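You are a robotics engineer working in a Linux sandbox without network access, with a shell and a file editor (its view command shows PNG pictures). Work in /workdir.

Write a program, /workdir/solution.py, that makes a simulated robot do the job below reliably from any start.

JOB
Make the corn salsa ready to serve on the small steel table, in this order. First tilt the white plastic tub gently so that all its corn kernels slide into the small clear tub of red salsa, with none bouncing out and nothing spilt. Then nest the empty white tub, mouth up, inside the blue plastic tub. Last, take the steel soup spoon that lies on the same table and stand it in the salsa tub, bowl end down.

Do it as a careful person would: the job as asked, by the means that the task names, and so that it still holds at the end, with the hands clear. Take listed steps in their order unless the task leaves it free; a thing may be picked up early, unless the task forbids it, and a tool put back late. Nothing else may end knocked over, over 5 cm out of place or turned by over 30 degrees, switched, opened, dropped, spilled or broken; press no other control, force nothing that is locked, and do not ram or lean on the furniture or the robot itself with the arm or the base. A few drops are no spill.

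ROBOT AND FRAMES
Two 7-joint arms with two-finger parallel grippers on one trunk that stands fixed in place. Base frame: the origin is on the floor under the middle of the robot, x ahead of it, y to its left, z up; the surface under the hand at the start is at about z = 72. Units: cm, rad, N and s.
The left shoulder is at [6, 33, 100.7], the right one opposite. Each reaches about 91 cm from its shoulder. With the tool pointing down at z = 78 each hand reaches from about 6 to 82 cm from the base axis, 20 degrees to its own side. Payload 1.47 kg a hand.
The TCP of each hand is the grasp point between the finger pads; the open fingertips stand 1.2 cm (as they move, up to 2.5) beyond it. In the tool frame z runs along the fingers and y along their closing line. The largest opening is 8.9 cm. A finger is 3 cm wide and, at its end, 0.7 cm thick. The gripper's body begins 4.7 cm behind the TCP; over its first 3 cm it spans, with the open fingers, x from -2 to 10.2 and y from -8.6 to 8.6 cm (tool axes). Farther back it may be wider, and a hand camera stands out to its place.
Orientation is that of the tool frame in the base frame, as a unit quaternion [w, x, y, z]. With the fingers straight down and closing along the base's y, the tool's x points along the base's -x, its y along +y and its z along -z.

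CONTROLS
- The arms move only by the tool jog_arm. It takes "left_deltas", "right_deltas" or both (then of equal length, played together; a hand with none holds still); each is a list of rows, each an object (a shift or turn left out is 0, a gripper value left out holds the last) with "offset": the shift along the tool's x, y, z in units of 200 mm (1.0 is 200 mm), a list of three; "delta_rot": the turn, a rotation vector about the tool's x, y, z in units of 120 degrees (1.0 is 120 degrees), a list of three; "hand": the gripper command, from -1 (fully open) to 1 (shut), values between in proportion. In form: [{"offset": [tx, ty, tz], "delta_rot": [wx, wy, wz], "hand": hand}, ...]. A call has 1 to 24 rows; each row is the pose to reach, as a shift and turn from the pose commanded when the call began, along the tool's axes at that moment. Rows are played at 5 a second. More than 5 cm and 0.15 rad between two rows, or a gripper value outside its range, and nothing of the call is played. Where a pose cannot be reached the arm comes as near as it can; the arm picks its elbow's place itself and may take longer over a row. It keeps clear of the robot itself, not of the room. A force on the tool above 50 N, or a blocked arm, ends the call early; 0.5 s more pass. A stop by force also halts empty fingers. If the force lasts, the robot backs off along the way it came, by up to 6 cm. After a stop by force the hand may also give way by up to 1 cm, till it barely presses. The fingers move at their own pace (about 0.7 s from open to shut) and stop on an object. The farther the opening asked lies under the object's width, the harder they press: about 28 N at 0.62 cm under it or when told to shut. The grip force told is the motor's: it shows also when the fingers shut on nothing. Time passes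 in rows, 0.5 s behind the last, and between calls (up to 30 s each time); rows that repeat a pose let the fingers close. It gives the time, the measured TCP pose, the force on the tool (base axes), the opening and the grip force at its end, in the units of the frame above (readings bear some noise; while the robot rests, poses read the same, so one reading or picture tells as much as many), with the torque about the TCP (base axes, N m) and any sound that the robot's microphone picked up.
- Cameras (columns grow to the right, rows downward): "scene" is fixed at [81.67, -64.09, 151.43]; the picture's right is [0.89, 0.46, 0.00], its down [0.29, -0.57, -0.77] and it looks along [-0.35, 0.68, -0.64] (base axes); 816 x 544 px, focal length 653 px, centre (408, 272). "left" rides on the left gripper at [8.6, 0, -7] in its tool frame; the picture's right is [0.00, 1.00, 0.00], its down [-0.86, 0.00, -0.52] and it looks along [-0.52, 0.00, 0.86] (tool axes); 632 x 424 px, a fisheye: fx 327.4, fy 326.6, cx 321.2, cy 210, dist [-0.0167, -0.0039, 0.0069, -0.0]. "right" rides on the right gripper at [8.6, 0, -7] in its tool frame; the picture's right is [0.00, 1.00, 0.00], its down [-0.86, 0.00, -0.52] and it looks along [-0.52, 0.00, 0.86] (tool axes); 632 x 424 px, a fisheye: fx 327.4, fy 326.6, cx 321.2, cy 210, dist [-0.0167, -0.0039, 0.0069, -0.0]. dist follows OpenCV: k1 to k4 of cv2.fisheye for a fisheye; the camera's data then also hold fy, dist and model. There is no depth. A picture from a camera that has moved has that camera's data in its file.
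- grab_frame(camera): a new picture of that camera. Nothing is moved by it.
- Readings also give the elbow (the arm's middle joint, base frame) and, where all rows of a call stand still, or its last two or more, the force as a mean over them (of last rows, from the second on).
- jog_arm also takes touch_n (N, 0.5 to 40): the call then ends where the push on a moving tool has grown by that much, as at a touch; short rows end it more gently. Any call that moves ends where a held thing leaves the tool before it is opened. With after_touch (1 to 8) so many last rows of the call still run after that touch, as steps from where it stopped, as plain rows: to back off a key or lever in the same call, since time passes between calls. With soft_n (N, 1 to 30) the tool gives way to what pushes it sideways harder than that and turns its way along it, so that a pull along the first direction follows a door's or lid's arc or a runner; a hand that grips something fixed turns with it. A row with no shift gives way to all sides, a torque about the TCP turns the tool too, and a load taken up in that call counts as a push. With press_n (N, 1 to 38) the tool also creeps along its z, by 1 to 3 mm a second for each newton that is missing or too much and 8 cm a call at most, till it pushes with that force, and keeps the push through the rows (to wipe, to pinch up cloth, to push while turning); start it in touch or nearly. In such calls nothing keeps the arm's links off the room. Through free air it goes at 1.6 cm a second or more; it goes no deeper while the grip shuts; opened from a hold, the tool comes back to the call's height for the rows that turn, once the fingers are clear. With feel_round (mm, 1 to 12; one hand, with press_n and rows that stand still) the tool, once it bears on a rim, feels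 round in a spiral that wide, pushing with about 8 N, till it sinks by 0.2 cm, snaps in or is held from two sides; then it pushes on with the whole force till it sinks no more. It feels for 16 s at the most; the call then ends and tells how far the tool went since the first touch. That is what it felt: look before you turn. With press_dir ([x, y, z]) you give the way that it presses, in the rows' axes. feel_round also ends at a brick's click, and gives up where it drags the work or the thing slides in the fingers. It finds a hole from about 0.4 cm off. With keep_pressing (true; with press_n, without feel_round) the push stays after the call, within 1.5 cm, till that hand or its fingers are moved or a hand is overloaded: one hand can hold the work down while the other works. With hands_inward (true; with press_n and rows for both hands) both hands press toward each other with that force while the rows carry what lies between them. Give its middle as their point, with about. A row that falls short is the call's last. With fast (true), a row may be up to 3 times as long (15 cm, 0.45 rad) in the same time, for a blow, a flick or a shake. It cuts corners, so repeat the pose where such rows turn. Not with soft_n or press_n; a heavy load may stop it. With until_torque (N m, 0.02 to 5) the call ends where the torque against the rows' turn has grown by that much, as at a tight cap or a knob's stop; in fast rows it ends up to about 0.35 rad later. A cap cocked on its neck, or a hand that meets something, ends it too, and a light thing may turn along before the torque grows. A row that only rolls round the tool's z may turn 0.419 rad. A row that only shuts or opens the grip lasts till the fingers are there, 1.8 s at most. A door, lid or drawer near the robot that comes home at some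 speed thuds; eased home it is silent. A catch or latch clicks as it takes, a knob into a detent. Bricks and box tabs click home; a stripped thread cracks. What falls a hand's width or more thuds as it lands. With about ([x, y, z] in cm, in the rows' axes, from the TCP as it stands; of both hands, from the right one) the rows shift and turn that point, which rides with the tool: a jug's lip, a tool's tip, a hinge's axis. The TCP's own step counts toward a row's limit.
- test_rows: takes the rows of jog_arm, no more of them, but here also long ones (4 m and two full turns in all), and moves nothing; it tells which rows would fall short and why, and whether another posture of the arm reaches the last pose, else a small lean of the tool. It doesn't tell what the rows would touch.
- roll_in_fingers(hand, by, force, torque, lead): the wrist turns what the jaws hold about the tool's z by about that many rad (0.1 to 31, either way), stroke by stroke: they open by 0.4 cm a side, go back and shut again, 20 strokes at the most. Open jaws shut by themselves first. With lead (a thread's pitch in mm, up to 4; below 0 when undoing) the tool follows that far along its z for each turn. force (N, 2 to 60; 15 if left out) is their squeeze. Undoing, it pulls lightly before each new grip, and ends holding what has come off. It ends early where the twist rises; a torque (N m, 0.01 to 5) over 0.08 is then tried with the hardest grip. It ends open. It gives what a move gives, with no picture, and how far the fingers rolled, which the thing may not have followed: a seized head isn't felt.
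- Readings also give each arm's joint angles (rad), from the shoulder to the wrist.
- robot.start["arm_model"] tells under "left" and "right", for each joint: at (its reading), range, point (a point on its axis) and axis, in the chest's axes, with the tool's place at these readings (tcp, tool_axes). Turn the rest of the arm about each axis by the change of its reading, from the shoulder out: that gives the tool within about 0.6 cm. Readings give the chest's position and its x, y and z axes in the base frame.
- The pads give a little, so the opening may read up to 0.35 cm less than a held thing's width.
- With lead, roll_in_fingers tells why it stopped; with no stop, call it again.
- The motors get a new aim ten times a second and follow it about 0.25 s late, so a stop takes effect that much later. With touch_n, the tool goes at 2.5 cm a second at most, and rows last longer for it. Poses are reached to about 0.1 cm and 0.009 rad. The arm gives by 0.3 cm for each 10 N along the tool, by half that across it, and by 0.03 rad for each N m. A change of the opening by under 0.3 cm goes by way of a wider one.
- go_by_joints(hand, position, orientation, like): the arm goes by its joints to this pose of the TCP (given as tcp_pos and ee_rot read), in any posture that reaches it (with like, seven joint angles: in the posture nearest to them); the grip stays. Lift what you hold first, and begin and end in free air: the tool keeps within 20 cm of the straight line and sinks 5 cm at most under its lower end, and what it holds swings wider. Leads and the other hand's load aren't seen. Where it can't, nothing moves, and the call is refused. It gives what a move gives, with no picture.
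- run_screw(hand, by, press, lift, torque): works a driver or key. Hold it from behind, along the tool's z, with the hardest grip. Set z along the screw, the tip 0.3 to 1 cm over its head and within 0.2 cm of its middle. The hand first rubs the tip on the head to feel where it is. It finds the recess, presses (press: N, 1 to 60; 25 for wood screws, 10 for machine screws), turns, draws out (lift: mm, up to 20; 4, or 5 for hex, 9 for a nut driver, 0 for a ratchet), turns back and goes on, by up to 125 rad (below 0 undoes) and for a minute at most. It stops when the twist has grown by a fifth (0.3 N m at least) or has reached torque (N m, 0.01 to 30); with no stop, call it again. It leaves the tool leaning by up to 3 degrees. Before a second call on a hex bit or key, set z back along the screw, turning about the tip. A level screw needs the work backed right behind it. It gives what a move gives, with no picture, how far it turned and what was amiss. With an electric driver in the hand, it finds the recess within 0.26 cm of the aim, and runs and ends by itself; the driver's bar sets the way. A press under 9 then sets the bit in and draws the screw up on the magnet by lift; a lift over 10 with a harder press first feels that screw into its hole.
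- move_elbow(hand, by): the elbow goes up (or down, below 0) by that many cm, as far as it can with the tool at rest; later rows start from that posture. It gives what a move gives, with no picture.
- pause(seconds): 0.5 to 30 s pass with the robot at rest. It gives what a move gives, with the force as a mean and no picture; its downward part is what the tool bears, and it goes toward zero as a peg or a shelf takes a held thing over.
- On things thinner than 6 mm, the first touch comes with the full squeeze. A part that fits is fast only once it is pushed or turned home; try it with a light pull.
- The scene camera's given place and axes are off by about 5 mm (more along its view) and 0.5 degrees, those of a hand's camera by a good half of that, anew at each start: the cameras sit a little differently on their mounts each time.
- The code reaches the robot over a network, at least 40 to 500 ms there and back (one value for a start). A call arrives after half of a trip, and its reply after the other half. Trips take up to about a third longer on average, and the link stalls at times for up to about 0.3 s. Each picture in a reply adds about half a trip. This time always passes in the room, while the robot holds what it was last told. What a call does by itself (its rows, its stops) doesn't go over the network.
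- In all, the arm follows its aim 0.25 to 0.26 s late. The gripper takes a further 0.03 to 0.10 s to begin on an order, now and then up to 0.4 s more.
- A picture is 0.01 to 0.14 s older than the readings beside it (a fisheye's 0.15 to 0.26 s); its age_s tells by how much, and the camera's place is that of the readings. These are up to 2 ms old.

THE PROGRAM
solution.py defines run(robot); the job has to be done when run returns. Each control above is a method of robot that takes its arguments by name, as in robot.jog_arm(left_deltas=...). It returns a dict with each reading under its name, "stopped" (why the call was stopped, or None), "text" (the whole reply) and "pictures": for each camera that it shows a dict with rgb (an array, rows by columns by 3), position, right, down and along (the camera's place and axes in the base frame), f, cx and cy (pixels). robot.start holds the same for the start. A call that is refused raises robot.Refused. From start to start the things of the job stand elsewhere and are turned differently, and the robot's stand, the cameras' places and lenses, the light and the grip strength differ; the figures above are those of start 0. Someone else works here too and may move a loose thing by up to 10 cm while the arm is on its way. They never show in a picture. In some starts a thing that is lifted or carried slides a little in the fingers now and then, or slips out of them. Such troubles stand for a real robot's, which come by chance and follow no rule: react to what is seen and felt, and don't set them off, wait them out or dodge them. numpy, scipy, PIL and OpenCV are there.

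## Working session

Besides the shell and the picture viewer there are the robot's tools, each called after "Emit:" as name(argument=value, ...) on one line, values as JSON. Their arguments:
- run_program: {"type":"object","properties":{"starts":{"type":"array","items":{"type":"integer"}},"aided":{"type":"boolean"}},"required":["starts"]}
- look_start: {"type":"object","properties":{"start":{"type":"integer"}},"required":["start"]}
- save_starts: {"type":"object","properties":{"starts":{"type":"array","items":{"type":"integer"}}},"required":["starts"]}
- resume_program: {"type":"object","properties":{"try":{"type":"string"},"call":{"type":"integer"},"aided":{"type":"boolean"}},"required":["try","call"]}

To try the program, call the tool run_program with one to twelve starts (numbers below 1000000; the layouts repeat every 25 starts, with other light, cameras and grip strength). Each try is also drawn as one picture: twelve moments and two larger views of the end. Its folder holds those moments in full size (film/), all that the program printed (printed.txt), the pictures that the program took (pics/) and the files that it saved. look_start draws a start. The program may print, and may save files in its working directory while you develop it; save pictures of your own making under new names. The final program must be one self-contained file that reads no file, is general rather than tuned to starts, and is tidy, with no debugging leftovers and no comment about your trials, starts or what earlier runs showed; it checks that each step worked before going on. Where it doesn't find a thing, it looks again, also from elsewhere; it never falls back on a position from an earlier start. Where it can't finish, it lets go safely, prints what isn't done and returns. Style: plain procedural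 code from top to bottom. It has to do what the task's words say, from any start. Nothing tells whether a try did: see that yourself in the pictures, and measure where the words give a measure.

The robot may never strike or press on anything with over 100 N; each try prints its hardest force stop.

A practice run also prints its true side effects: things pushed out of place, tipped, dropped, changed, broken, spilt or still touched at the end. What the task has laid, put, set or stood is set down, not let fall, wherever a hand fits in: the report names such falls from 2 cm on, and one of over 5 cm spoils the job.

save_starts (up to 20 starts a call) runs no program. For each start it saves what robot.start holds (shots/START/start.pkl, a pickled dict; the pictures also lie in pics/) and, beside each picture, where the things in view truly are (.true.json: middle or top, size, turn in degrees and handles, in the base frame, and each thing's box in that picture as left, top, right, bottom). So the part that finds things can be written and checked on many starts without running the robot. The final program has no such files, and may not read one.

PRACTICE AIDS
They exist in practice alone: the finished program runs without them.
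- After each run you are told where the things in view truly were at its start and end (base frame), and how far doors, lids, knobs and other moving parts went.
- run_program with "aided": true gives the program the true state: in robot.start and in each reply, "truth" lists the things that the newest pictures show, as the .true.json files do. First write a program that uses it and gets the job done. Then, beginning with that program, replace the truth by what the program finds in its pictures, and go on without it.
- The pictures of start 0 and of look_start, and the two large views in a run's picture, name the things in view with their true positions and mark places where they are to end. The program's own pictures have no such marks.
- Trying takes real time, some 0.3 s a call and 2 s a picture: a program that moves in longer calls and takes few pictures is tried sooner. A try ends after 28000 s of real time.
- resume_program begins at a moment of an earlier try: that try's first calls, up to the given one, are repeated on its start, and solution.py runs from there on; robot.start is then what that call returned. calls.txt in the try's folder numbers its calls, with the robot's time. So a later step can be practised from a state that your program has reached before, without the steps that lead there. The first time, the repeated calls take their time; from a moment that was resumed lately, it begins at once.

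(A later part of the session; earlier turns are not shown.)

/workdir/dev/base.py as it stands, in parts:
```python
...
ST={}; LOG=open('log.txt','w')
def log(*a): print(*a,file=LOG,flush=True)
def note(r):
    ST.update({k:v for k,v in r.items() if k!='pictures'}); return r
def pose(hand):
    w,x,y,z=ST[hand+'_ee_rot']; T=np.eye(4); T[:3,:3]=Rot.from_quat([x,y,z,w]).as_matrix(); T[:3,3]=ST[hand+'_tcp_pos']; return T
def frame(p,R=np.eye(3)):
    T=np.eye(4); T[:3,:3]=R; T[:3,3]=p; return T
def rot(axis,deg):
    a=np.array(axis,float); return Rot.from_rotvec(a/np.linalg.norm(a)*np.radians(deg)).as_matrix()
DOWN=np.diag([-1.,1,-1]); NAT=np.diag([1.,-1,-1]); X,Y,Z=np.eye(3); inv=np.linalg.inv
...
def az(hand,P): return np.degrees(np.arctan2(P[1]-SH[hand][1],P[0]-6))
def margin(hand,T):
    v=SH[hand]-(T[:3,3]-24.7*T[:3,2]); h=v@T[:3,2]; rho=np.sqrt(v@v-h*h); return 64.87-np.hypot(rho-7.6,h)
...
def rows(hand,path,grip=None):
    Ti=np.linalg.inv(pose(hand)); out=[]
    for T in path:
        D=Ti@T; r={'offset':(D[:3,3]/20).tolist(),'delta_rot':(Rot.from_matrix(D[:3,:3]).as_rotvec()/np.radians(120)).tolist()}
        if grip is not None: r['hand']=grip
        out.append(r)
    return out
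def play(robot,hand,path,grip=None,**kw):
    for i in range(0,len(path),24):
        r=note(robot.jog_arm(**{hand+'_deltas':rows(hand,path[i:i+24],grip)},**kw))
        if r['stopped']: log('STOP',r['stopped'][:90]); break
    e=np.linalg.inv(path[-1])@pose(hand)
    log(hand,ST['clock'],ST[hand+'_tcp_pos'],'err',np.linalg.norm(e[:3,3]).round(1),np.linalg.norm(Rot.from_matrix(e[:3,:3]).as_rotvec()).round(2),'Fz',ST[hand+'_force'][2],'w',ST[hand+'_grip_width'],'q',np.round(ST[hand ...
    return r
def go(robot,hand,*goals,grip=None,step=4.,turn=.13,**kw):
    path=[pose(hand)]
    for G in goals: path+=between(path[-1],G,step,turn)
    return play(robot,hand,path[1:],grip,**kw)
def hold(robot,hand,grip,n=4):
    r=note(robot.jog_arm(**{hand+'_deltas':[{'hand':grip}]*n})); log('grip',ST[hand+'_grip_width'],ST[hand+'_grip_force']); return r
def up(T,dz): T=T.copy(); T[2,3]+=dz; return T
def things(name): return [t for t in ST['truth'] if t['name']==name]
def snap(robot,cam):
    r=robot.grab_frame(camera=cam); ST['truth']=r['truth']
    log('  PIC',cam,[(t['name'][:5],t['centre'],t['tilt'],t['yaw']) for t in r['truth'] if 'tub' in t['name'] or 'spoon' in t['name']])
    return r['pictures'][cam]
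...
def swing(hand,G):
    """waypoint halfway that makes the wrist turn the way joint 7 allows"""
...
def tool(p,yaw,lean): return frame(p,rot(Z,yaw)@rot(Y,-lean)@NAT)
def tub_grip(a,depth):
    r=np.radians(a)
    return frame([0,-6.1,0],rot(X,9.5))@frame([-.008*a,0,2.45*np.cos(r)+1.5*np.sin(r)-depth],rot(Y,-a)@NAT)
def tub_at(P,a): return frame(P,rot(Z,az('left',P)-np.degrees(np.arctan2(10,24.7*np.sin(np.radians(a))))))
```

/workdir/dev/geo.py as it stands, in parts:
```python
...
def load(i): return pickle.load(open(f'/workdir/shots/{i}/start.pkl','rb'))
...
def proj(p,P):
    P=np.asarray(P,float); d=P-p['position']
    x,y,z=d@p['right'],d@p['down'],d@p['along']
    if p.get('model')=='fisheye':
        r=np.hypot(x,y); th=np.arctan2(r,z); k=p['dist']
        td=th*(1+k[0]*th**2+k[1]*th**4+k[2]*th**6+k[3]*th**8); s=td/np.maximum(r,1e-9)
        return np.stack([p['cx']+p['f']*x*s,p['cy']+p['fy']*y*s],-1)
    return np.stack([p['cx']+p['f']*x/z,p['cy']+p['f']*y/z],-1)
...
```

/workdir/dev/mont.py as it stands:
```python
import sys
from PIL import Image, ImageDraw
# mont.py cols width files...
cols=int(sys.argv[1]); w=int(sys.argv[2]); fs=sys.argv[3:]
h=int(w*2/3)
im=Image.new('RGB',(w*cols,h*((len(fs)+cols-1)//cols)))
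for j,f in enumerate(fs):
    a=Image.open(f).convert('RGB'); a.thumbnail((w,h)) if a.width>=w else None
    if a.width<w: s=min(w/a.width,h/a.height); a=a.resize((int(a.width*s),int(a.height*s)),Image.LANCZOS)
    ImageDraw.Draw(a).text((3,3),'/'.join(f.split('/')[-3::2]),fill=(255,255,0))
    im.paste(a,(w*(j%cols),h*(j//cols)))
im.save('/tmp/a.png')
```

```bash
cd /workdir; cat > dev/showlog.py <<'E'
import sys,re,ast
last=None
for l in open(sys.argv[1]):
    if l.startswith('  PIC'):
        cam,rest=l.strip().split(' ',2)[1:]; d=ast.literal_eval(rest)
        new=[x for x in d if last is None or x not in last]; last=(last or [])+new
        if new: print('   ',cam,' '.join(f"{n}{c}t{t}" for n,c,t,y in new).replace(', ',' '))
    else: print(l.rstrip().replace(', ',' '))
E
python3 dev/showlog.py runs/007_start5/log.txt; ls runs/007_start5/pics/*.png | xargs -n1 basename | tr '\n' ' '
```

```text
right 1.2 [38.05 -30.0 112.01] err 0.1 0.0 Fz -0.1 w 8.86 q [1.2 -0.7 -0.7 2.0 -0.4 1.7 -2.6] elb 126
right 7.9 [42.07 -29.95 101.97] err 0.1 0.01 Fz 1.3 w 8.86 q [0.3 -0.6 -0.2 2.5 -0.2 1.0 0.2] elb 128
left 9.9 [42.08 30.05 111.99] err 0.1 0.0 Fz -1.2 w 8.87 q [-0.6 -0.5 0.5 2.0 0.2 1.6 3.0] elb 129
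left 16.6 [60.0 17.96 106.98] err 0.0 0.01 Fz 0.0 w 3.56 q [-0.1 -0.2 0.4 2.2 -0.0 0.4 0.1] elb 130
    right plast[75.1 18.1 76.5]t0 salsa[52.9 -23.1 77.1]t0 plast[75.1 -1.3 76.5]t0 soup [31.9 -34.6 72.9]t0
a 25
left 19.0 [70.08 14.96 91.57] err 0.1 0.0 Fz 0.2 w 3.56 q [-0.1 0.5 0.4 1.8 -0.0 0.5 -0.8] elb 124
left 20.2 [70.06 15.12 84.76] err 0.2 0.01 Fz -0.2 w 3.56 q [-0.1 0.6 0.4 1.8 -0.0 0.3 -0.8] elb 122
left 22.9 [70.2 14.96 79.59] err 0.1 0.01 Fz 0.5 w 3.56 q [-0.1 0.7 0.4 1.8 -0.1 0.3 -0.8] elb 120
grip 0.79 24.8
    left plast[75.2 18.1 76.6]t1
left 27.1 [70.15 14.92 91.95] err 0.1 0.01 Fz -1.6 w 0.79 q [-0.1 0.5 0.4 1.8 -0.0 0.5 -0.8] elb 124
    left plast[75.0 18.0 88.7]t2
right 30.4 [50.86 -53.15 98.25] err 0.1 0.0 Fz 0.1 w 8.86 q [1.5 -1.0 -1.8 1.5 -0.1 1.6 -1.8] elb 116
left 33.5 [56.17 -12.84 92.24] err 0.2 0.0 Fz -0.6 w 0.79 q [0.2 0.5 0.5 1.7 -0.2 0.5 -0.7] elb 124
    left plast[62.0 -12.2 89.1]t1
    right plast[61.9 -12.3 89.1]t1
margins [np.float64(1.0) np.float64(4.0) np.float64(7.1) np.float64(9.8) np.float64(11.5) np.float64(10.6)]
left 37.4 [45.6 -33.16 96.88] err 0.1 0.01 Fz -0.5 w 0.79 q [0.8 0.7 0.3 1.3 0.0 0.6 0.4] elb 119
left 40.0 [47.23 -30.87 96.11] err 0.1 0.01 Fz -1.3 w 0.79 q [0.4 0.8 0.7 1.5 0.3 0.4 0.1] elb 119
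    left plast[47.7 -30.4 89.5]t57
left 43.3 [47.9 -30.1 96.04] err 0.1 0.01 Fz -0.4 w 0.79 q [0.3 0.8 0.9 1.5 0.4 0.3 -0.0] elb 117
    right plast[48.0 -30.3 89.4]t64
left 46.5 [48.68 -28.98 95.7] err 0.2 0.0 Fz -0.5 w 0.79 q [0.2 0.9 1.0 1.5 0.5 0.3 -0.1] elb 116
    right plast[48.4 -29.7 89.1]t69
left 49.8 [49.13 -28.2 95.45] err 0.1 0.0 Fz -0.7 w 0.79 q [0.1 1.0 1.1 1.6 0.5 0.3 -0.2] elb 114
    right plast[48.4 -29.5 89.0]t75
left 53.0 [49.93 -27.16 94.83] err 0.0 0.0 Fz -0.6 w 0.79 q [-0.0 1.1 1.2 1.6 0.5 0.3 -0.3] elb 112
    right plast[48.9 -29.0 88.5]t81
left 56.3 [50.65 -26.14 95.0] err 0.0 0.0 Fz -1.6 w 0.79 q [-0.1 1.2 1.3 1.6 0.6 0.3 -0.4] elb 110
    right plast[49.2 -28.5 89.0]t87
left 59.5 [51.42 -25.0 95.22] err 0.1 0.01 Fz -0.4 w 0.79 q [-0.1 1.3 1.3 1.6 0.6 0.4 -0.4] elb 107
    right plast[49.6 -27.9 89.5]t93
left 62.8 [52.16 -24.04 95.21] err 0.0 0.0 Fz -0.3 w 0.79 q [-0.2 1.4 1.4 1.6 0.6 0.4 -0.5] elb 105
    right plast[50.0 -27.4 89.9]t99
left 66.0 [52.86 -22.95 95.09] err 0.0 0.01 Fz -1.0 w 0.79 q [-0.2 1.5 1.4 1.6 0.6 0.5 -0.5] elb 103
    right plast[50.4 -26.7 90.2]t105
left 69.3 [53.6 -21.94 94.9] err 0.0 0.0 Fz 0.4 w 0.79 q [-0.2 1.6 1.4 1.5 0.7 0.5 -0.6] elb 100
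    right plast[50.9 -26.1 90.6]t112
left 72.9 [45.78 -33.12 95.48] err 0.1 0.01 Fz -0.7 w 0.79 q [0.8 0.7 0.3 1.3 0.0 0.6 0.4] elb 119
left 76.4 [56.23 -13.05 92.19] err 0.1 0.0 Fz -0.5 w 0.79 q [0.3 0.5 0.5 1.7 -0.1 0.6 -0.7] elb 124
    left plast[62.0 -12.5 89.0]t1
left 78.9 [70.35 14.91 92.17] err 0.2 0.0 Fz -0.4 w 0.79 q [-0.1 0.5 0.4 1.8 0.0 0.5 -0.8] elb 124
left 80.8 [70.05 15.09 81.58] err 0.1 0.0 Fz 0.4 w 0.79 q [-0.1 0.6 0.4 1.8 -0.0 0.3 -0.8] elb 121
STOP stopped in row 7 (left hand): the force on the tool changed by as much as was asked; the c
left 82.7 [70.08 14.98 79.83] err 1.3 0.0 Fz 0.0 w 0.79 q [-0.1 0.7 0.3 1.8 -0.0 0.3 -0.8] elb 120
grip 3.09 0.1
left 85.3 [70.12 14.99 87.38] err 0.2 0.01 Fz -0.8 w 3.09 q [-0.1 0.5 0.4 1.8 -0.0 0.4 -0.8] elb 123
    left plast[75.0 18.1 76.5]t0
a 0
left 87.5 [68.97 19.4 86.49] err 0.1 0.0 Fz -0.7 w 3.09 q [-0.1 0.6 0.4 1.6 -0.3 0.8 -1.4] elb 122
left 90.0 [68.96 19.4 81.31] err 0.0 0.0 Fz 0.3 w 3.09 q [-0.1 0.7 0.4 1.6 -0.3 0.7 -1.4] elb 120
grip 0.82 25.5
left 94.7 [69.09 19.38 92.28] err 0.1 0.01 Fz -0.4 w 0.74 q [-0.1 0.6 0.4 1.5 -0.3 1.0 -1.4] elb 123
    left plast[74.9 18.1 87.0]t4
left 97.1 [69.52 1.45 92.3] err 0.1 0.01 Fz 0.6 w 0.74 q [0.2 0.8 0.5 1.1 -0.4 1.1 -1.4] elb 117
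    left plast[75.0 -1.3 87.2]t3
STOP stopped in row 18 (left hand): the force on the tool changed by as much as was asked; the
left 101.4 [69.54 1.43 84.63] err 0.8 0.01 Fz 1.3 w 0.74 q [0.2 0.9 0.4 1.2 -0.4 1.0 -1.4] elb 115
    left plast[75.1 -1.4 79.8]t1 plast[75.1 -1.3 76.6]t1
grip 1.72 0.0
    left plast[75.1 -1.3 79.7]t0 plast[75.1 -1.4 76.5]t0
left 105.0 [69.58 1.33 93.47] err 0.1 0.0 Fz -0.2 w 1.72 q [0.2 0.8 0.5 1.1 -0.4 1.2 -1.4] elb 117
    left plast[75.1 -1.4 79.7]t0
left 107.5 [62.0 22.12 104.05] err 0.1 0.0 Fz 0.4 w 1.75 q [-0.5 0.1 0.6 1.9 0.6 0.9 -1.3] elb 130
right 110.7 [41.96 -30.0 101.98] err 0.0 0.0 Fz -0.2 w 3.37 q [0.3 -0.6 -0.1 2.5 -0.1 1.0 0.2] elb 128
right 116.2 [26.07 -33.22 96.78] err 0.1 0.0 Fz 0.7 w 3.37 q [0.8 -1.4 -0.5 2.9 -0.6 1.6 -2.2] elb 109
right 117.6 [25.96 -33.04 83.81] err 0.1 0.01 Fz 1.1 w 3.37 q [0.8 -1.7 -1.1 3.2 -1.2 1.6 -2.1] elb 99
right 118.7 [26.1 -33.12 82.41] err 5.7 0.01 Fz 0.1 w 3.37 q [0.9 -2.0 -1.3 3.2 -1.4 1.9 -2.0] elb 89
000_left.png 000_right.png 000_scene.png 009_right.png 010_scene.png 011_left.png 013_left.png 015_left.png 019_left.png 021_left.png 025_left.png 026_right.png 030_left.png 031_right.png 034_right.png 036_right.png 039_right.png 041_right.png 044_right.png 046_right.png 049_right.png 051_right.png 054_right.png 055_left.png 056_scene.png 060_left.png 061_right.png 068_left.png 074_left.png 077_left.png 079_left.png 082_left.png 084_left.png 088_right.png 092_right.png 094_right.png 
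```

```bash
cd /workdir; python3 dev/mont.py 4 480 runs/007_start5/pics/0{31,36,39,41,44,46,49,54,55,56,61,84}*.png
```

```text
(no output)
```

View /tmp/a.png

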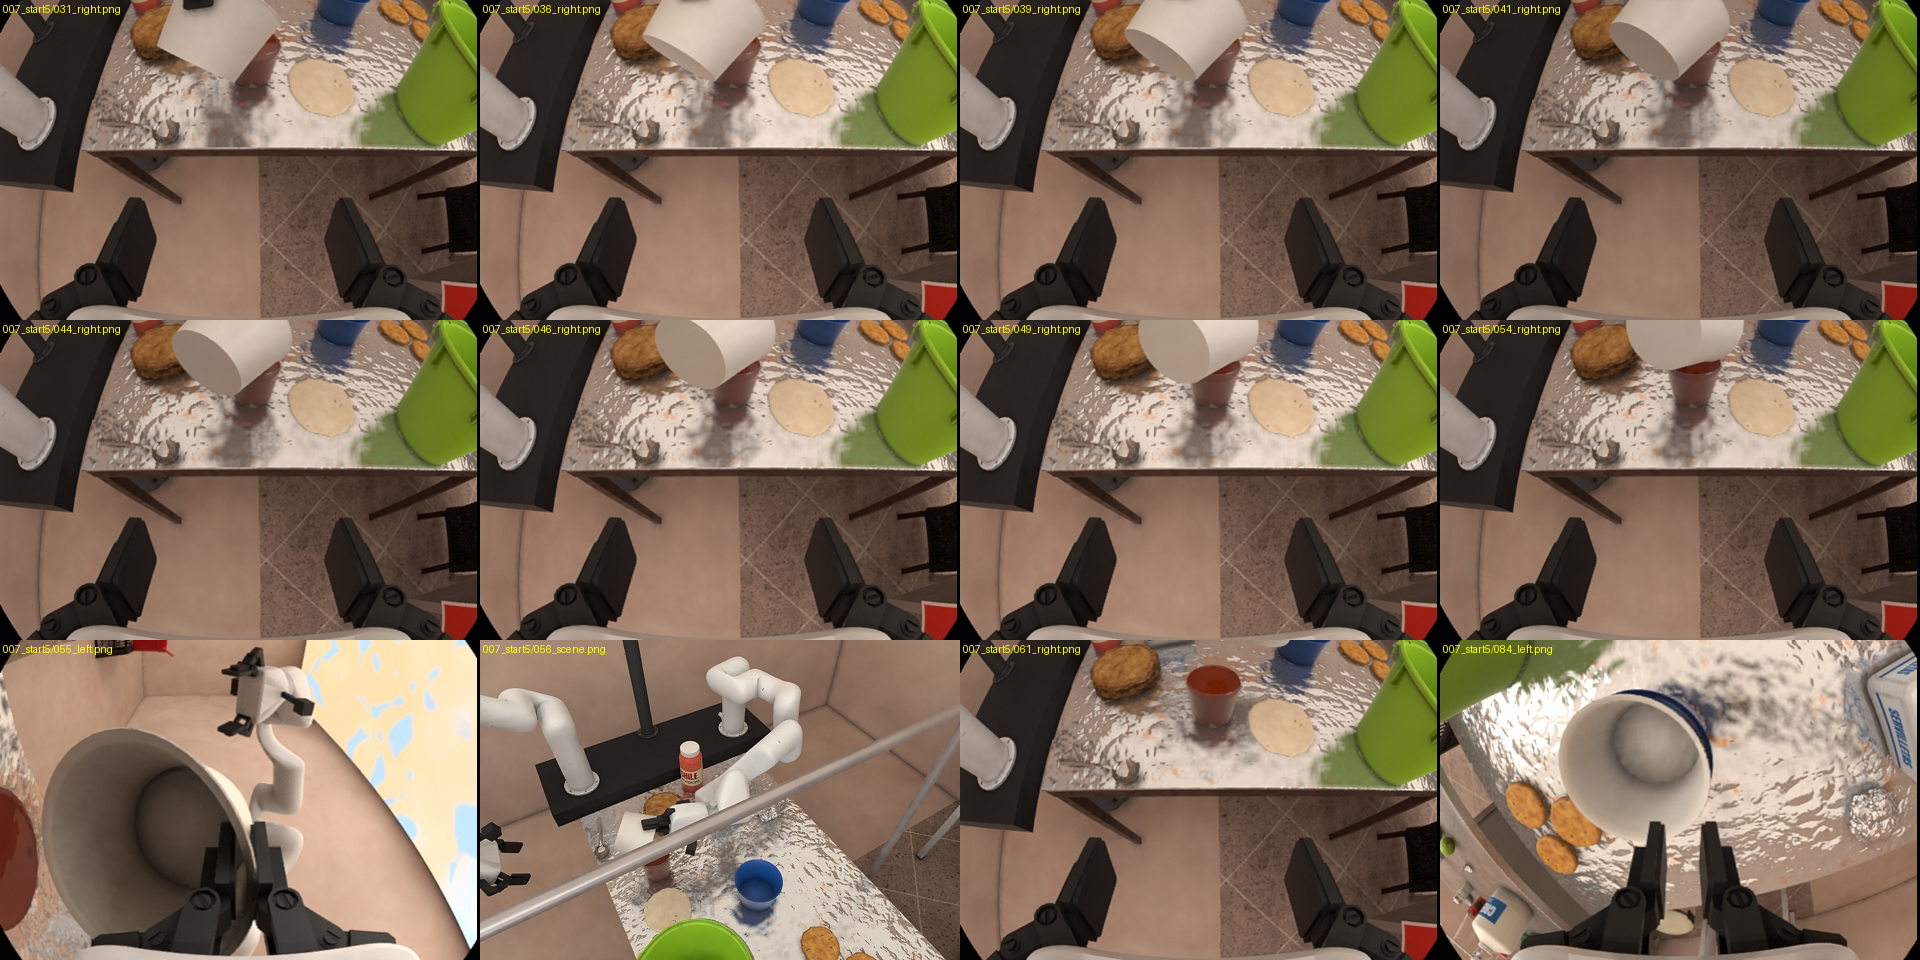

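```bash
cd /workdir; cat > dev/e5.py <<'E'
def tr(robot,hand,path):
    r=robot.test_rows(**{hand+'_deltas':rows(hand,path)}); s=r.get(hand+' hand would fall short')
    return s
def run(robot):
    note(robot.start)
    R,L=pose('right'),pose('left')
    go(robot,'right',frame([38,-30,100],R[:3,:3]))
    for beta in (0,-8):
      for x in (22,25,28,32):
        line=''
        for y in (-38,-32,-25):
            for psi in (-45,-15,15,45):
                G=tool([x,y,74.7],psi+180,-beta)
                path=swing('right',up(G,18))+[G]
                s=tr(robot,'right',path); line+=('.' if s is None else 'j' if 'joint 7' in s else 'f' if 'joint' in s else 'X')
                if s and psi==15 and y==-32: log('   ',s[:200])
            line+=' '
        log(beta,x,line)
    G=tool([26,-33,74.7],166,0)
    go(robot,'right',*swing('right',up(G,18))); go(robot,'right',up(G,8)); snap(robot,'right'); go(robot,'right',up(G,2)); snap(robot,'right');snap(robot,'scene')
    go(robot,'right',up(G,25))
    for like in ([0,-.3,0,2.7,2.6,-.4,0],[0,-.3,0,2.7,-2.6,-.4,0]):
        T=up(tool([26,-33,74.7],166,-10),20); q=Rot.from_matrix(T[:3,:3]).as_quat()
        try: r=note(robot.go_by_joints(hand='right',position=T[:3,3].tolist(),orientation=[q[3],q[0],q[1],q[2]],like=like))
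        except robot.Refused as e: log('refused',e); continue
        log(ST['right_joint angles'],ST['clock'])
        go(robot,'right',up(T,-10)); go(robot,'right',up(T,-18)); snap(robot,'scene'); go(robot,'right',T)
E
cat dev/base.py dev/e5.py > solution.py; cd dev; python3 - <<'E'
from geo import *
from base import rot,DOWN
ims=[]
for i,h in [(11,'left'),(10,'right'),(9,'left')]:
    s=load(i); p=s['pictures']['scene']; t=np.array(s[h+'_tcp_pos'])
    A,B=np.meshgrid(np.arange(-18,18,.07),np.arange(34,-5,-.07))
    P=np.stack([t[0]-A,t[1]+0*A,t[2]+B],-1); uv=proj(p,P).astype('f')
    im=cv2.remap(p['rgb'],uv[...,0],uv[...,1],cv2.INTER_LINEAR)
    for a in range(-15,16,5): cv2.line(im,(int((a+18)/.07),0),(int((a+18)/.07),999),(0,255,0) if a else (255,0,0),1)
    for b in range(0,34,5): cv2.line(im,(0,int((34-b)/.07)),(999,int((34-b)/.07)),(0,255,0),1)
    ims.append(im)
cv2.imwrite('/tmp/a.png',np.hstack(ims)[...,::-1])
E
```

```text
(no output)
```

Emit:
run_program(starts=[5], aided=true)

```text
start 5: the program ran to its end; ended at 21 s after 110 calls; force stops 0; side effects: none; picture: runs/008_start5/film.png
truly, at the start (base frame, cm): plastic tub middle [75.1, 18.1, 76.5], turned 20.0 degrees; salsa tub middle [52.9, -23.1, 77.1], turned -80.0 degrees; plastic tub middle [75.1, -1.3, 76.5], turned 42.0 degrees; soup spoon middle [31.9, -34.6, 72.9], turned -14.0 degrees; tostada middle [34.4, -12.1, 76.5], turned 30.0 degrees; tostada middle [34.8, -12.1, 75.8], turned -20.0 degrees; tostada middle [34.3, -11.6, 75.1], turned -70.0 degrees
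truly, at the end (base frame, cm): plastic tub middle [75.1, 18.1, 76.5], turned 20.0 degrees; salsa tub middle [52.9, -23.1, 77.1], turned -80.0 degrees; plastic tub middle [75.1, -1.3, 76.5], turned 42.0 degrees; soup spoon middle [31.9, -34.6, 72.9], turned -14.0 degrees; tostada middle [34.4, -12.1, 76.5], turned 30.0 degrees; tostada middle [34.8, -12.1, 75.8], turned -20.0 degrees; tostada middle [34.3, -11.6, 75.1], turned -70.0 degrees; tostada middle [34.8, -12.0, 74.4], turned -120.0 degrees; tostada middle [34.2, -12.1, 73.7], turned -170.0 degrees; tostada middle [34.9, -11.8, 73.0], turned 140.0 degrees; tostada middle [34.1, -11.9, 72.3], turned 90.0 degrees; sealed chilli powder jar middle [26.0, 3.0, 81.5], turned 90.0 degrees
```

```bash
cd /workdir; python3 dev/showlog.py runs/008_start5/log.txt
```

```text
right 1.8 [37.92 -30.04 99.95] err 0.1 0.0 Fz -0.3 w 8.86 q [1.1 -0.8 -0.8 2.4 -0.5 1.4 -2.5] elb 124
    row 4 5 6 7 (row 4: joint 2 7 at its end (1 is at the shoulder); short by 0.5 cm and 0.855 rad; no clear posture reaches the last pose from here; it does with the tool turned by [-0.07 0.244 0.0
0 22 ffff fXff ..Xf
    row 4 5 (row 4: joint 2 7 at its end (1 is at the shoulder); short by 0.5 cm and 0.89 rad; another posture of the arm reaches the last pose)
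0 25 ..ff ..ff ...f
    row 4 5 (row 4: joint 2 7 at its end (1 is at the shoulder); short by 0.5 cm and 0.908 rad; another posture of the arm reaches the last pose)
0 28 ..ff ..ff ...f
    row 4 5 (row 4: joint 2 7 at its end (1 is at the shoulder); short by 0.3 cm and 0.96 rad; another posture of the arm reaches the last pose)
0 32 ..ff ..ff ...f
    row 4 5 6 7 (row 4: joint 2 7 at its end (1 is at the shoulder); short by 0.5 cm and 0.75 rad; no clear posture reaches the last pose from here; it does with the tool turned by [-0.227 0.14 0.01
-8 22 .fff .Xff ...f
    row 4 5 (row 4: joint 2 7 at its end (1 is at the shoulder); short by 0.5 cm and 0.785 rad; another posture of the arm reaches the last pose)
-8 25 ..ff ..ff ...f
    row 4 5 (row 4: joint 2 7 at its end (1 is at the shoulder); short by 0.4 cm and 0.838 rad; another posture of the arm reaches the last pose)
-8 28 ..ff ..ff ...f
    row 4 5 (row 4: joint 2 7 at its end (1 is at the shoulder); short by 0.4 cm and 0.89 rad; another posture of the arm reaches the last pose)
-8 32 ..ff ..ff ...f
right 8.3 [26.19 -32.96 92.75] err 0.2 0.01 Fz 0.0 w 8.86 q [0.7 -1.3 -0.6 2.9 -0.6 1.5 -2.3] elb 114
right 9.5 [25.89 -32.99 82.72] err 0.1 0.01 Fz 1.3 w 8.86 q [0.7 -1.1 -0.9 3.1 -0.8 1.1 -2.3] elb 117
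    right plast[75.1 18.1 76.5]t0 salsa[52.9 -23.1 77.1]t0 plast[75.1 -1.3 76.5]t0 soup [31.9 -34.6 72.9]t0
right 10.6 [26.02 -32.97 76.62] err 0.1 0.01 Fz 0.5 w 8.86 q [0.7 -0.8 -1.2 3.1 -1.1 0.8 -2.2] elb 123
right 12.5 [25.86 -33.11 99.68] err 0.2 0.01 Fz 0.3 w 8.86 q [0.8 -1.2 -0.5 2.7 -0.4 1.6 -2.3] elb 115
[0.302 -0.557 -0.127 2.581 2.971 -0.96 0.525] 17.2
right 18.3 [25.92 -33.11 84.7] err 0.1 0.01 Fz 0.4 w 8.86 q [0.3 -0.4 -0.2 2.8 2.9 -0.6 0.6] elb 130
right 19.5 [26.03 -32.87 76.63] err 0.2 0.01 Fz 0.4 w 8.86 q [0.3 -0.1 -0.0 2.8 2.8 -0.3 0.8] elb 130
right 21.2 [25.88 -32.92 94.72] err 0.1 0.01 Fz 0.1 w 8.86 q [0.4 -0.6 -0.2 2.6 2.9 -1.0 0.6] elb 128
refused it found no way there; nothing moved
```

View /tmp/a.png

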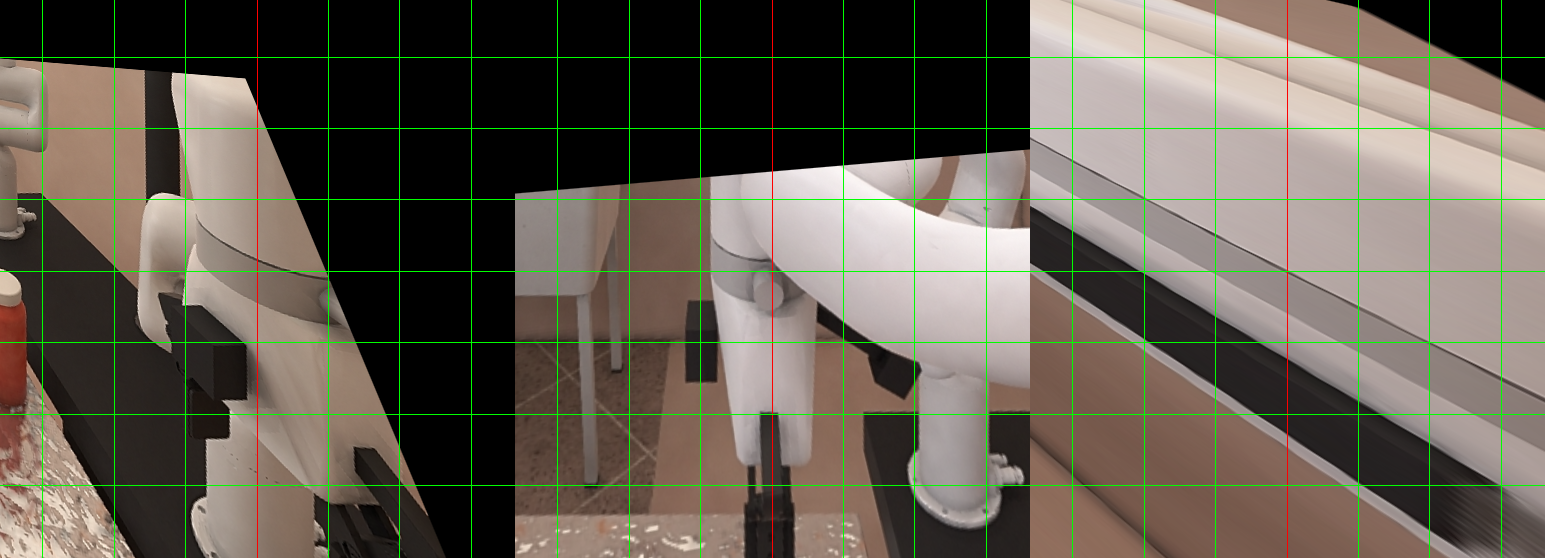

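```bash
cd /workdir; cat >> dev/base.py <<'E'
def joints_to(robot,hand,T,likes):
    q=Rot.from_matrix(T[:3,:3]).as_quat()
    for like in likes:
        try: r=note(robot.go_by_joints(hand=hand,position=T[:3,3].tolist(),orientation=[q[3],q[0],q[1],q[2]],like=like))
        except robot.Refused as e: log('refused',e); continue
        log('joints',ST['clock'],np.round(ST[hand+'_joint angles'],1).tolist(),r['stopped']); return True
UPR=[0.2,-.3,-.1,2.3,0,1.,0]; FLIP=[0.2,-.3,0,2.5,2.7,-.8,0]; FLIP2=[0.2,-.3,0,2.5,-2.7,-.8,0]
E
cat > dev/e4.py <<'E'
def white(): return max(things('plastic tub'),key=lambda t:t['centre'][1])
def blue(): return min(things('plastic tub'),key=lambda t:t['centre'][1])
def run(robot):
    note(robot.start)
    R,L=pose('right'),pose('left')
    go(robot,'right',frame([38,-30,112],R[:3,:3])); go(robot,'right',*swing('right',tool([42,-30,102],0,15)))
    go(robot,'left',frame([42,30,112],L[:3,:3])); go(robot,'left',*swing('left',tool([60,18,107],-10,40)),grip=.2)
    snap(robot,'right'); snap(robot,'scene'); snap(robot,'left')
    S=np.r_[things('salsa tub')[0]['centre'][:2],82.2]; W=np.r_[white()['centre'][:2],81]; B=np.r_[blue()['centre'][:2],81]
    for a in (25,30,35,40,45):
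        H=tub_grip(a,4.0); T=tub_at(W,a)
        if margin('left',T@H)>1.5: break
    G=T@H; log('a',a)
    go(robot,'left',up(G,12)); snap(robot,'left')
    W=np.r_[white()['centre'][:2],81]; T=tub_at(W,a); G=T@H
    go(robot,'left',up(G,5.2)); snap(robot,'left')
    go(robot,'left',G,step=1,touch_n=5); hold(robot,'left',1)
    H=inv(T)@pose('left')
    go(robot,'left',up(G,12.5),step=1.5); snap(robot,'left')
    f=az('left',S); daz=f+98; d=rot(Z,daz)@X
    def at(th,e=1.6):
        Rt=rot(np.cross(Z,d),th); lip=Rt@(6.5*d); foot=Rt@(5*d-9*Z)
        p=S-e*d; p[2]=S[2]+0.7+max(0,lip[2]-foot[2])
        return frame(p-lip,Rt@rot(Z,daz-90))@H
    go(robot,'right',tool(S+[6,-31,11],100,80))
    K=tub_at(S+14*(rot(Z,f+70)@X)+[0,0,11.3],a)
    go(robot,'left',K@H,step=2.5,turn=.1); snap(robot,'left'); snap(robot,'right')
    go(robot,'left',up(at(35),1.5),step=2,turn=.07)
    play(robot,'left',[at(t) for t in np.arange(38,58,2)]); snap(robot,'left'); snap(robot,'right')
    for t0 in range(56,110,9):
        play(robot,'left',[at(t) for t in np.arange(t0,t0+9.1,.5)]); snap(robot,'left')
    snap(robot,'right'); snap(robot,'scene')
    play(robot,'left',[at(t) for t in np.arange(108,34,-6)])
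    K=tub_at(B+13*(rot(Z,az('left',B)+90)@X)+[0,0,12],a)
    go(robot,'left',K@H,step=2.5,turn=.1); snap(robot,'left'); snap(robot,'right')
    N=tub_at(B,a)@H
    go(robot,'left',up(N,11),step=2.5); snap(robot,'left'); snap(robot,'right')
    go(robot,'left',up(N,4.2),step=.5,touch_n=3)
    hold(robot,'left',.55)
    go(robot,'left',up(N,14),step=2); snap(robot,'left')
    go(robot,'left',tool(S+[8,28,14],-105,60))
    go(robot,'right',tool([42,-30,102],0,15),grip=.25); snap(robot,'right')
    sp=things('soup spoon')[0]; psi=sp['yaw']; s=rot(Z,psi)@X; c=np.r_[sp['centre'][:2],72]
    beta=8; g=c-5.6*s
    G=tool(g+[0,0,2.75]-.35*s,psi+180,-beta)
    away=np.cos(np.radians(psi-az('right',g)))>0
    joints_to(robot,'right',up(G,24),[FLIP,FLIP2] if away else [UPR]); snap(robot,'right')
    go(robot,'right',up(G,10)); snap(robot,'right')
    go(robot,'right',up(G,2)); snap(robot,'right'); go(robot,'right',up(G,-1),step=.3,touch_n=3)
    go(robot,'right',up(pose('right'),.3)); hold(robot,'right',1)
    Hs=inv(frame(c+8.85*s+[0,0,.9],rot(Z,psi)))@pose('right')
    go(robot,'right',up(G,24),step=2); snap(robot,'right')
    fr=az('right',S); u=rot(Z,fr)@X
    def sp_at(p,pitch): return frame(p,rot(Z,fr+180)@rot(Y,pitch))@Hs
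    joints_to(robot,'right',sp_at(S-15*u+[0,0,8],50),[UPR]); snap(robot,'right'); snap(robot,'left')
    go(robot,'right',sp_at(S-1.2*u+[0,0,3],63)); snap(robot,'right'); snap(robot,'left')
    go(robot,'right',sp_at(S-1.2*u+[0,0,-10.5],63),step=.5,touch_n=2); snap(robot,'left')
    tip=(pose('right')@inv(Hs))[:3,3]; log('tip',tip)
    hold(robot,'right',.3); snap(robot,'left')
    go(robot,'right',pose('right')@frame([0,0,-7]),step=1.5); snap(robot,'right')
    go(robot,'right',tool(S-12*u+[0,0,20],fr,35)); snap(robot,'right'); snap(robot,'scene')
E
cat dev/base.py dev/e4.py > solution.py
```

```text
(no output)
```

Emit:
run_program(starts=[5,7], aided=true)

```text
start 5: the program ran to its end; ended at 122 s after 80 calls; force stops 0; side effects: none; picture: runs/009_start5/film.png
truly, at the start (base frame, cm): plastic tub middle [75.1, 18.1, 76.5], turned 20.0 degrees; salsa tub middle [52.9, -23.1, 77.1], turned -80.0 degrees; plastic tub middle [75.1, -1.3, 76.5], turned 42.0 degrees; soup spoon middle [31.9, -34.6, 72.9], turned -14.0 degrees; tostada middle [34.4, -12.1, 76.5], turned 30.0 degrees; tostada middle [34.8, -12.1, 75.8], turned -20.0 degrees; tostada middle [34.3, -11.6, 75.1], turned -70.0 degrees
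truly, at the end (base frame, cm): plastic tub middle [75.2, -1.4, 79.7], turned 6.0 degrees; salsa tub middle [52.9, -23.1, 77.1], turned -80.0 degrees; plastic tub middle [75.2, -1.4, 76.5], turned 42.0 degrees; soup spoon middle [31.9, -34.6, 72.9], turned -15.0 degrees; sealed napkin pack middle [42.0, 5.5, 77.0], turned 102.0 degrees; foil ball middle [51.0, 19.9, 74.3], turned 120.0 degrees; tostada middle [34.4, -12.1, 76.5], turned 30.0 degrees; tostada middle [34.8, -12.1, 75.8], turned -20.0 degrees; tostada middle [34.3, -11.6, 75.1], turned -70.0 degrees; tostada middle [34.8, -12.0, 74.4], turned -120.0 degrees; tostada middle [34.2, -12.1, 73.7], turned -170.0 degrees; tostada middle [34.9, -11.8, 73.0], turned 140.0 degrees; sealed chilli powder jar middle [26.0, 3.0, 81.5], turned 90.0 degrees; tortilla middle [66.3, -25.7, 72.2]; gordita middle [95.9, 5.0, 72.7], turned 170.0 degrees
truly, parts that move: bucket handle turns from 93 (shut) to -93 (open) degrees: 93 at the start, 93 to 93 on the way, 93 at the end

start 7: the program ran to its end; ended at 128 s after 79 calls; force stops 0; side effects: none; picture: runs/009_start7/film.png
truly, at the start (base frame, cm): plastic tub middle [91.4, 24.2, 76.5], turned 30.0 degrees; salsa tub middle [61.2, -3.1, 77.1], turned 0.0 degrees; plastic tub middle [81.2, 5.7, 76.5], turned 13.0 degrees; soup spoon middle [33.3, -30.4, 72.9], turned -149.0 degrees; sealed chilli powder jar middle [31.0, 3.0, 81.5], turned 90.0 degrees; sealed napkin pack middle [47.0, 5.5, 77.0], turned 102.0 degrees; tostada middle [39.4, -12.1, 76.5], turned 30.0 degrees; tostada middle [39.8, -12.1, 75.8], turned -20.0 degrees; tostada middle [39.3, -11.6, 75.1], turned -70.0 degrees; tostada middle [39.8, -12.0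, 74.4], turned -120.0 degrees; tostada middle [39.2, -12.1, 73.7], turned -170.0 degrees; tostada middle [39.9, -11.8, 73.0], turned 140.0 degrees; tostada middle [39.1, -11.9, 72.3], turned 90.0 degrees; foil ball middle [56.0, 19.9, 74.3], turned 120.0 degrees
truly, at the end (base frame, cm): plastic tub middle [81.4, 5.6, 79.5], turned 15.0 degrees; salsa tub middle [61.2, -3.1, 77.1], turned 0.0 degrees; plastic tub middle [81.3, 5.6, 76.5], turned 14.0 degrees; soup spoon middle [33.3, -30.3, 72.9], turned -149.0 degrees; foil ball middle [56.0, 19.9, 74.3], turned 120.0 degrees; tostada middle [39.4, -12.1, 76.5], turned 30.0 degrees; tostada middle [39.8, -12.1, 75.8], turned -20.0 degrees; sealed napkin pack middle [47.0, 5.5, 77.0], turned 102.0 degrees; tostada middle [39.3, -11.6, 75.1], turned -70.0 degrees; tostada middle [39.8, -12.0, 74.4], turned -120.0 degrees; tostada middle [39.2, -12.1, 73.7], turned -170.0 degrees; tostada middle [39.9, -11.8, 73.0], turned 140.0 degrees; sealed chilli powder jar middle [31.0, 3.0, 81.5], turned 90.0 degrees; tostada middle [39.1, -11.9, 72.3], turned 90.0 degrees; tortilla middle [71.3, -25.7, 72.2]; gordita middle [100.9, 5.0, 72.7], turned 170.0 degrees
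truly, parts that move: bucket handle turns from 93 (shut) to -93 (open) degrees: 93 at the start, 93 to 93 on the way, 93 at the end
```

```bash
cd /workdir; python3 dev/showlog.py runs/009_start5/log.txt | tail -24;  python3 dev/showlog.py runs/009_start7/log.txt | sed -n '5,40p'; P=($(ls runs/009_start7/pics/*.png)); echo ${#P[@]}; python3 dev/mont.py 4 480 ${P[@]:9:12} ${P[@]:27:4}
```

```text
    left plast[75.0 -1.4 87.3]t2
    right plast[75.0 -1.4 87.4]t2
left 81.4 [69.43 -3.32 84.14] err 0.1 0.0 Fz -0.2 w 0.77 q [0.2 0.8 0.4 1.5 -0.2 0.5 -0.7] elb 118
grip 1.97 0.0
left 84.6 [69.48 -3.22 93.9] err 0.0 0.01 Fz -1.0 w 1.97 q [0.2 0.7 0.4 1.4 -0.1 0.7 -0.7] elb 120
    left plast[75.2 -1.4 79.7]t0 plast[75.2 -1.4 76.5]t0
left 86.8 [60.81 4.82 96.2] err 0.1 0.01 Fz -0.4 w 1.97 q [-0.6 0.9 1.1 1.6 0.3 1.0 -1.7] elb 118
right 90.5 [42.04 -30.05 101.87] err 0.1 0.01 Fz -0.4 w 3.36 q [0.2 -0.6 -0.1 2.5 -0.1 1.0 0.2] elb 127
joints 94.9 [0.2 -0.5 -0.1 2.5 3.1 -1.1 0.4] None
right 96.4 [26.03 -33.11 84.73] err 0.1 0.0 Fz -0.6 w 3.36 q [0.3 -0.3 -0.2 2.7 2.9 -0.6 0.5] elb 130
right 97.4 [26.2 -33.19 76.63] err 0.1 0.0 Fz 0.9 w 3.36 q [0.3 -0.1 -0.2 2.8 2.9 -0.3 0.6] elb 130
STOP stopped in row 9 (right hand): the force on the tool changed by as much as was asked; the
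right 99.9 [26.23 -33.12 74.64] err 0.9 0.0 Fz -0.4 w 3.36 q [0.3 0.0 -0.2 2.8 2.9 -0.2 0.6] elb 130
right 100.7 [26.17 -33.24 74.97] err 0.1 0.0 Fz -0.6 w 3.36 q [0.3 0.0 -0.2 2.8 2.9 -0.2 0.6] elb 130
grip 0.0 20.4
right 105.4 [26.06 -33.16 98.76] err 0.1 0.0 Fz -0.6 w 0.0 q [0.4 -0.6 -0.2 2.5 3.0 -1.1 0.5] elb 128
    right soup [31.9 -34.6 72.9]t4
joints 108.9 [-0.1 -0.7 0.4 2.8 0.6 0.4 -0.4] None
right 110.3 [56.51 -22.4 99.19] err 0.1 0.01 Fz 0.7 w 0.0 q [0.8 -0.2 -0.5 2.6 0.5 -0.4 -0.4] elb 130
right 117.0 [56.42 -22.42 85.78] err 0.1 0.01 Fz -0.1 w 0.0 q [0.7 0.4 -0.6 2.7 -0.2 -0.8 0.3] elb 126
tip [ 51.6672952  -23.36833996  71.71534893]
grip 3.09 0.0
right 120.4 [50.73 -23.47 89.73] err 0.1 0.0 Fz -0.5 w 3.09 q [0.8 0.1 -0.6 2.9 -0.0 -0.8 0.0] elb 130
right 122.1 [41.24 -25.8 102.25] err 0.2 0.01 Fz 0.0 w 3.09 q [-0.2 -0.9 0.3 2.8 0.5 0.6 -0.4] elb 122
    right plast[91.4 24.2 76.5]t0 salsa[61.2 -3.1 77.1]t0 plast[81.2 5.7 76.5]t0 soup [33.3 -30.4 72.9]t0
a 35
left 18.9 [87.17 19.78 91.74] err 0.2 0.01 Fz 0.1 w 3.51 q [0.1 1.0 0.0 0.9 0.3 0.6 -0.8] elb 112
left 20.4 [87.35 20.28 85.23] err 0.4 0.01 Fz 1.3 w 3.51 q [0.1 1.1 0.1 1.0 0.3 0.5 -0.9] elb 110
left 23.4 [87.45 19.76 79.86] err 0.2 0.0 Fz -0.4 w 3.51 q [0.1 1.2 0.1 0.9 0.3 0.5 -0.9] elb 107
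grip 0.98 21.5
left 27.8 [87.33 20.04 92.16] err 0.3 0.01 Fz -0.1 w 0.9 q [0.1 1.0 0.1 0.9 0.3 0.7 -0.8] elb 112
    left plast[91.4 24.3 88.6]t3
right 32.0 [67.3 -33.9 93.26] err 0.2 0.01 Fz -1.1 w 8.85 q [-0.2 1.3 -0.5 0.7 1.6 2.2 -2.1] elb 105
left 35.0 [67.64 2.15 92.53] err 0.2 0.01 Fz -0.1 w 0.9 q [0.3 0.5 0.2 1.8 0.4 0.3 -0.9] elb 125
    left plast[72.7 5.1 89.1]t2
    right plast[72.7 5.0 89.0]t2
left 38.6 [55.84 -13.97 97.1] err 0.3 0.0 Fz -1.1 w 0.9 q [0.6 0.4 0.1 1.9 0.5 0.2 -0.0] elb 126
left 41.5 [57.1 -11.81 96.63] err 0.4 0.01 Fz -0.3 w 0.9 q [0.2 0.4 0.6 1.9 1.2 0.3 -0.7] elb 126
    left plast[57.5 -11.6 89.8]t58
left 46.5 [58.06 -10.08 96.19] err 0.1 0.0 Fz -0.7 w 0.9 q [0.0 0.5 0.6 1.9 1.4 0.4 -0.8] elb 125
    left plast[58.0 -10.8 89.4]t66
left 51.2 [58.73 -8.4 95.46] err 0.1 0.0 Fz -0.7 w 0.9 q [-0.1 0.5 0.6 1.9 1.6 0.6 -1.0] elb 124
    left plast[58.2 -10.1 88.9]t76
left 55.9 [59.58 -6.77 95.02] err 0.1 0.01 Fz -0.8 w 0.9 q [-0.1 0.6 0.7 1.9 1.7 0.7 -1.0] elb 123
    left plast[58.7 -9.4 88.8]t84
left 60.6 [60.22 -4.92 95.36] err 0.2 0.01 Fz -0.9 w 0.9 q [-0.2 0.6 0.7 1.9 1.7 0.9 -1.0] elb 123
    left plast[58.9 -8.4 89.6]t94
left 65.3 [61.24 -3.34 95.26] err 0.1 0.0 Fz -0.6 w 0.9 q [-0.3 0.7 0.7 1.9 1.7 1.0 -1.0] elb 120
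    left plast[59.6 -7.6 90.2]t103
left 70.0 [62.11 -1.46 94.79] err 0.1 0.01 Fz -0.5 w 0.9 q [-0.3 0.8 0.7 1.8 1.7 1.1 -1.0] elb 118
    left plast[60.1 -6.4 90.4]t111
    right plast[60.2 -6.3 90.4]t111
left 74.2 [56.07 -14.19 96.0] err 0.2 0.01 Fz -0.2 w 0.9 q [0.6 0.4 0.2 1.9 0.6 0.2 -0.1] elb 126
left 78.8 [81.3 13.76 91.97] err 0.2 0.0 Fz -0.4 w 0.9 q [0.1 0.8 0.1 1.3 0.3 0.5 -0.9] elb 118
    left plast[85.7 17.6 88.5]t1
left 81.0 [76.33 2.29 91.19] err 0.1 0.01 Fz 0.5 w 0.9 q [0.3 0.7 0.2 1.4 0.2 0.4 -0.8] elb 119
    left plast[81.2 5.2 87.7]t2
    right plast[81.2 5.3 87.7]t2
left 85.8 [76.41 2.47 84.2] err 0.2 0.0 Fz -0.2 w 0.9 q [0.2 0.9 0.2 1.4 0.2 0.3 -0.9] elb 116
grip 1.96 0.0
40
```

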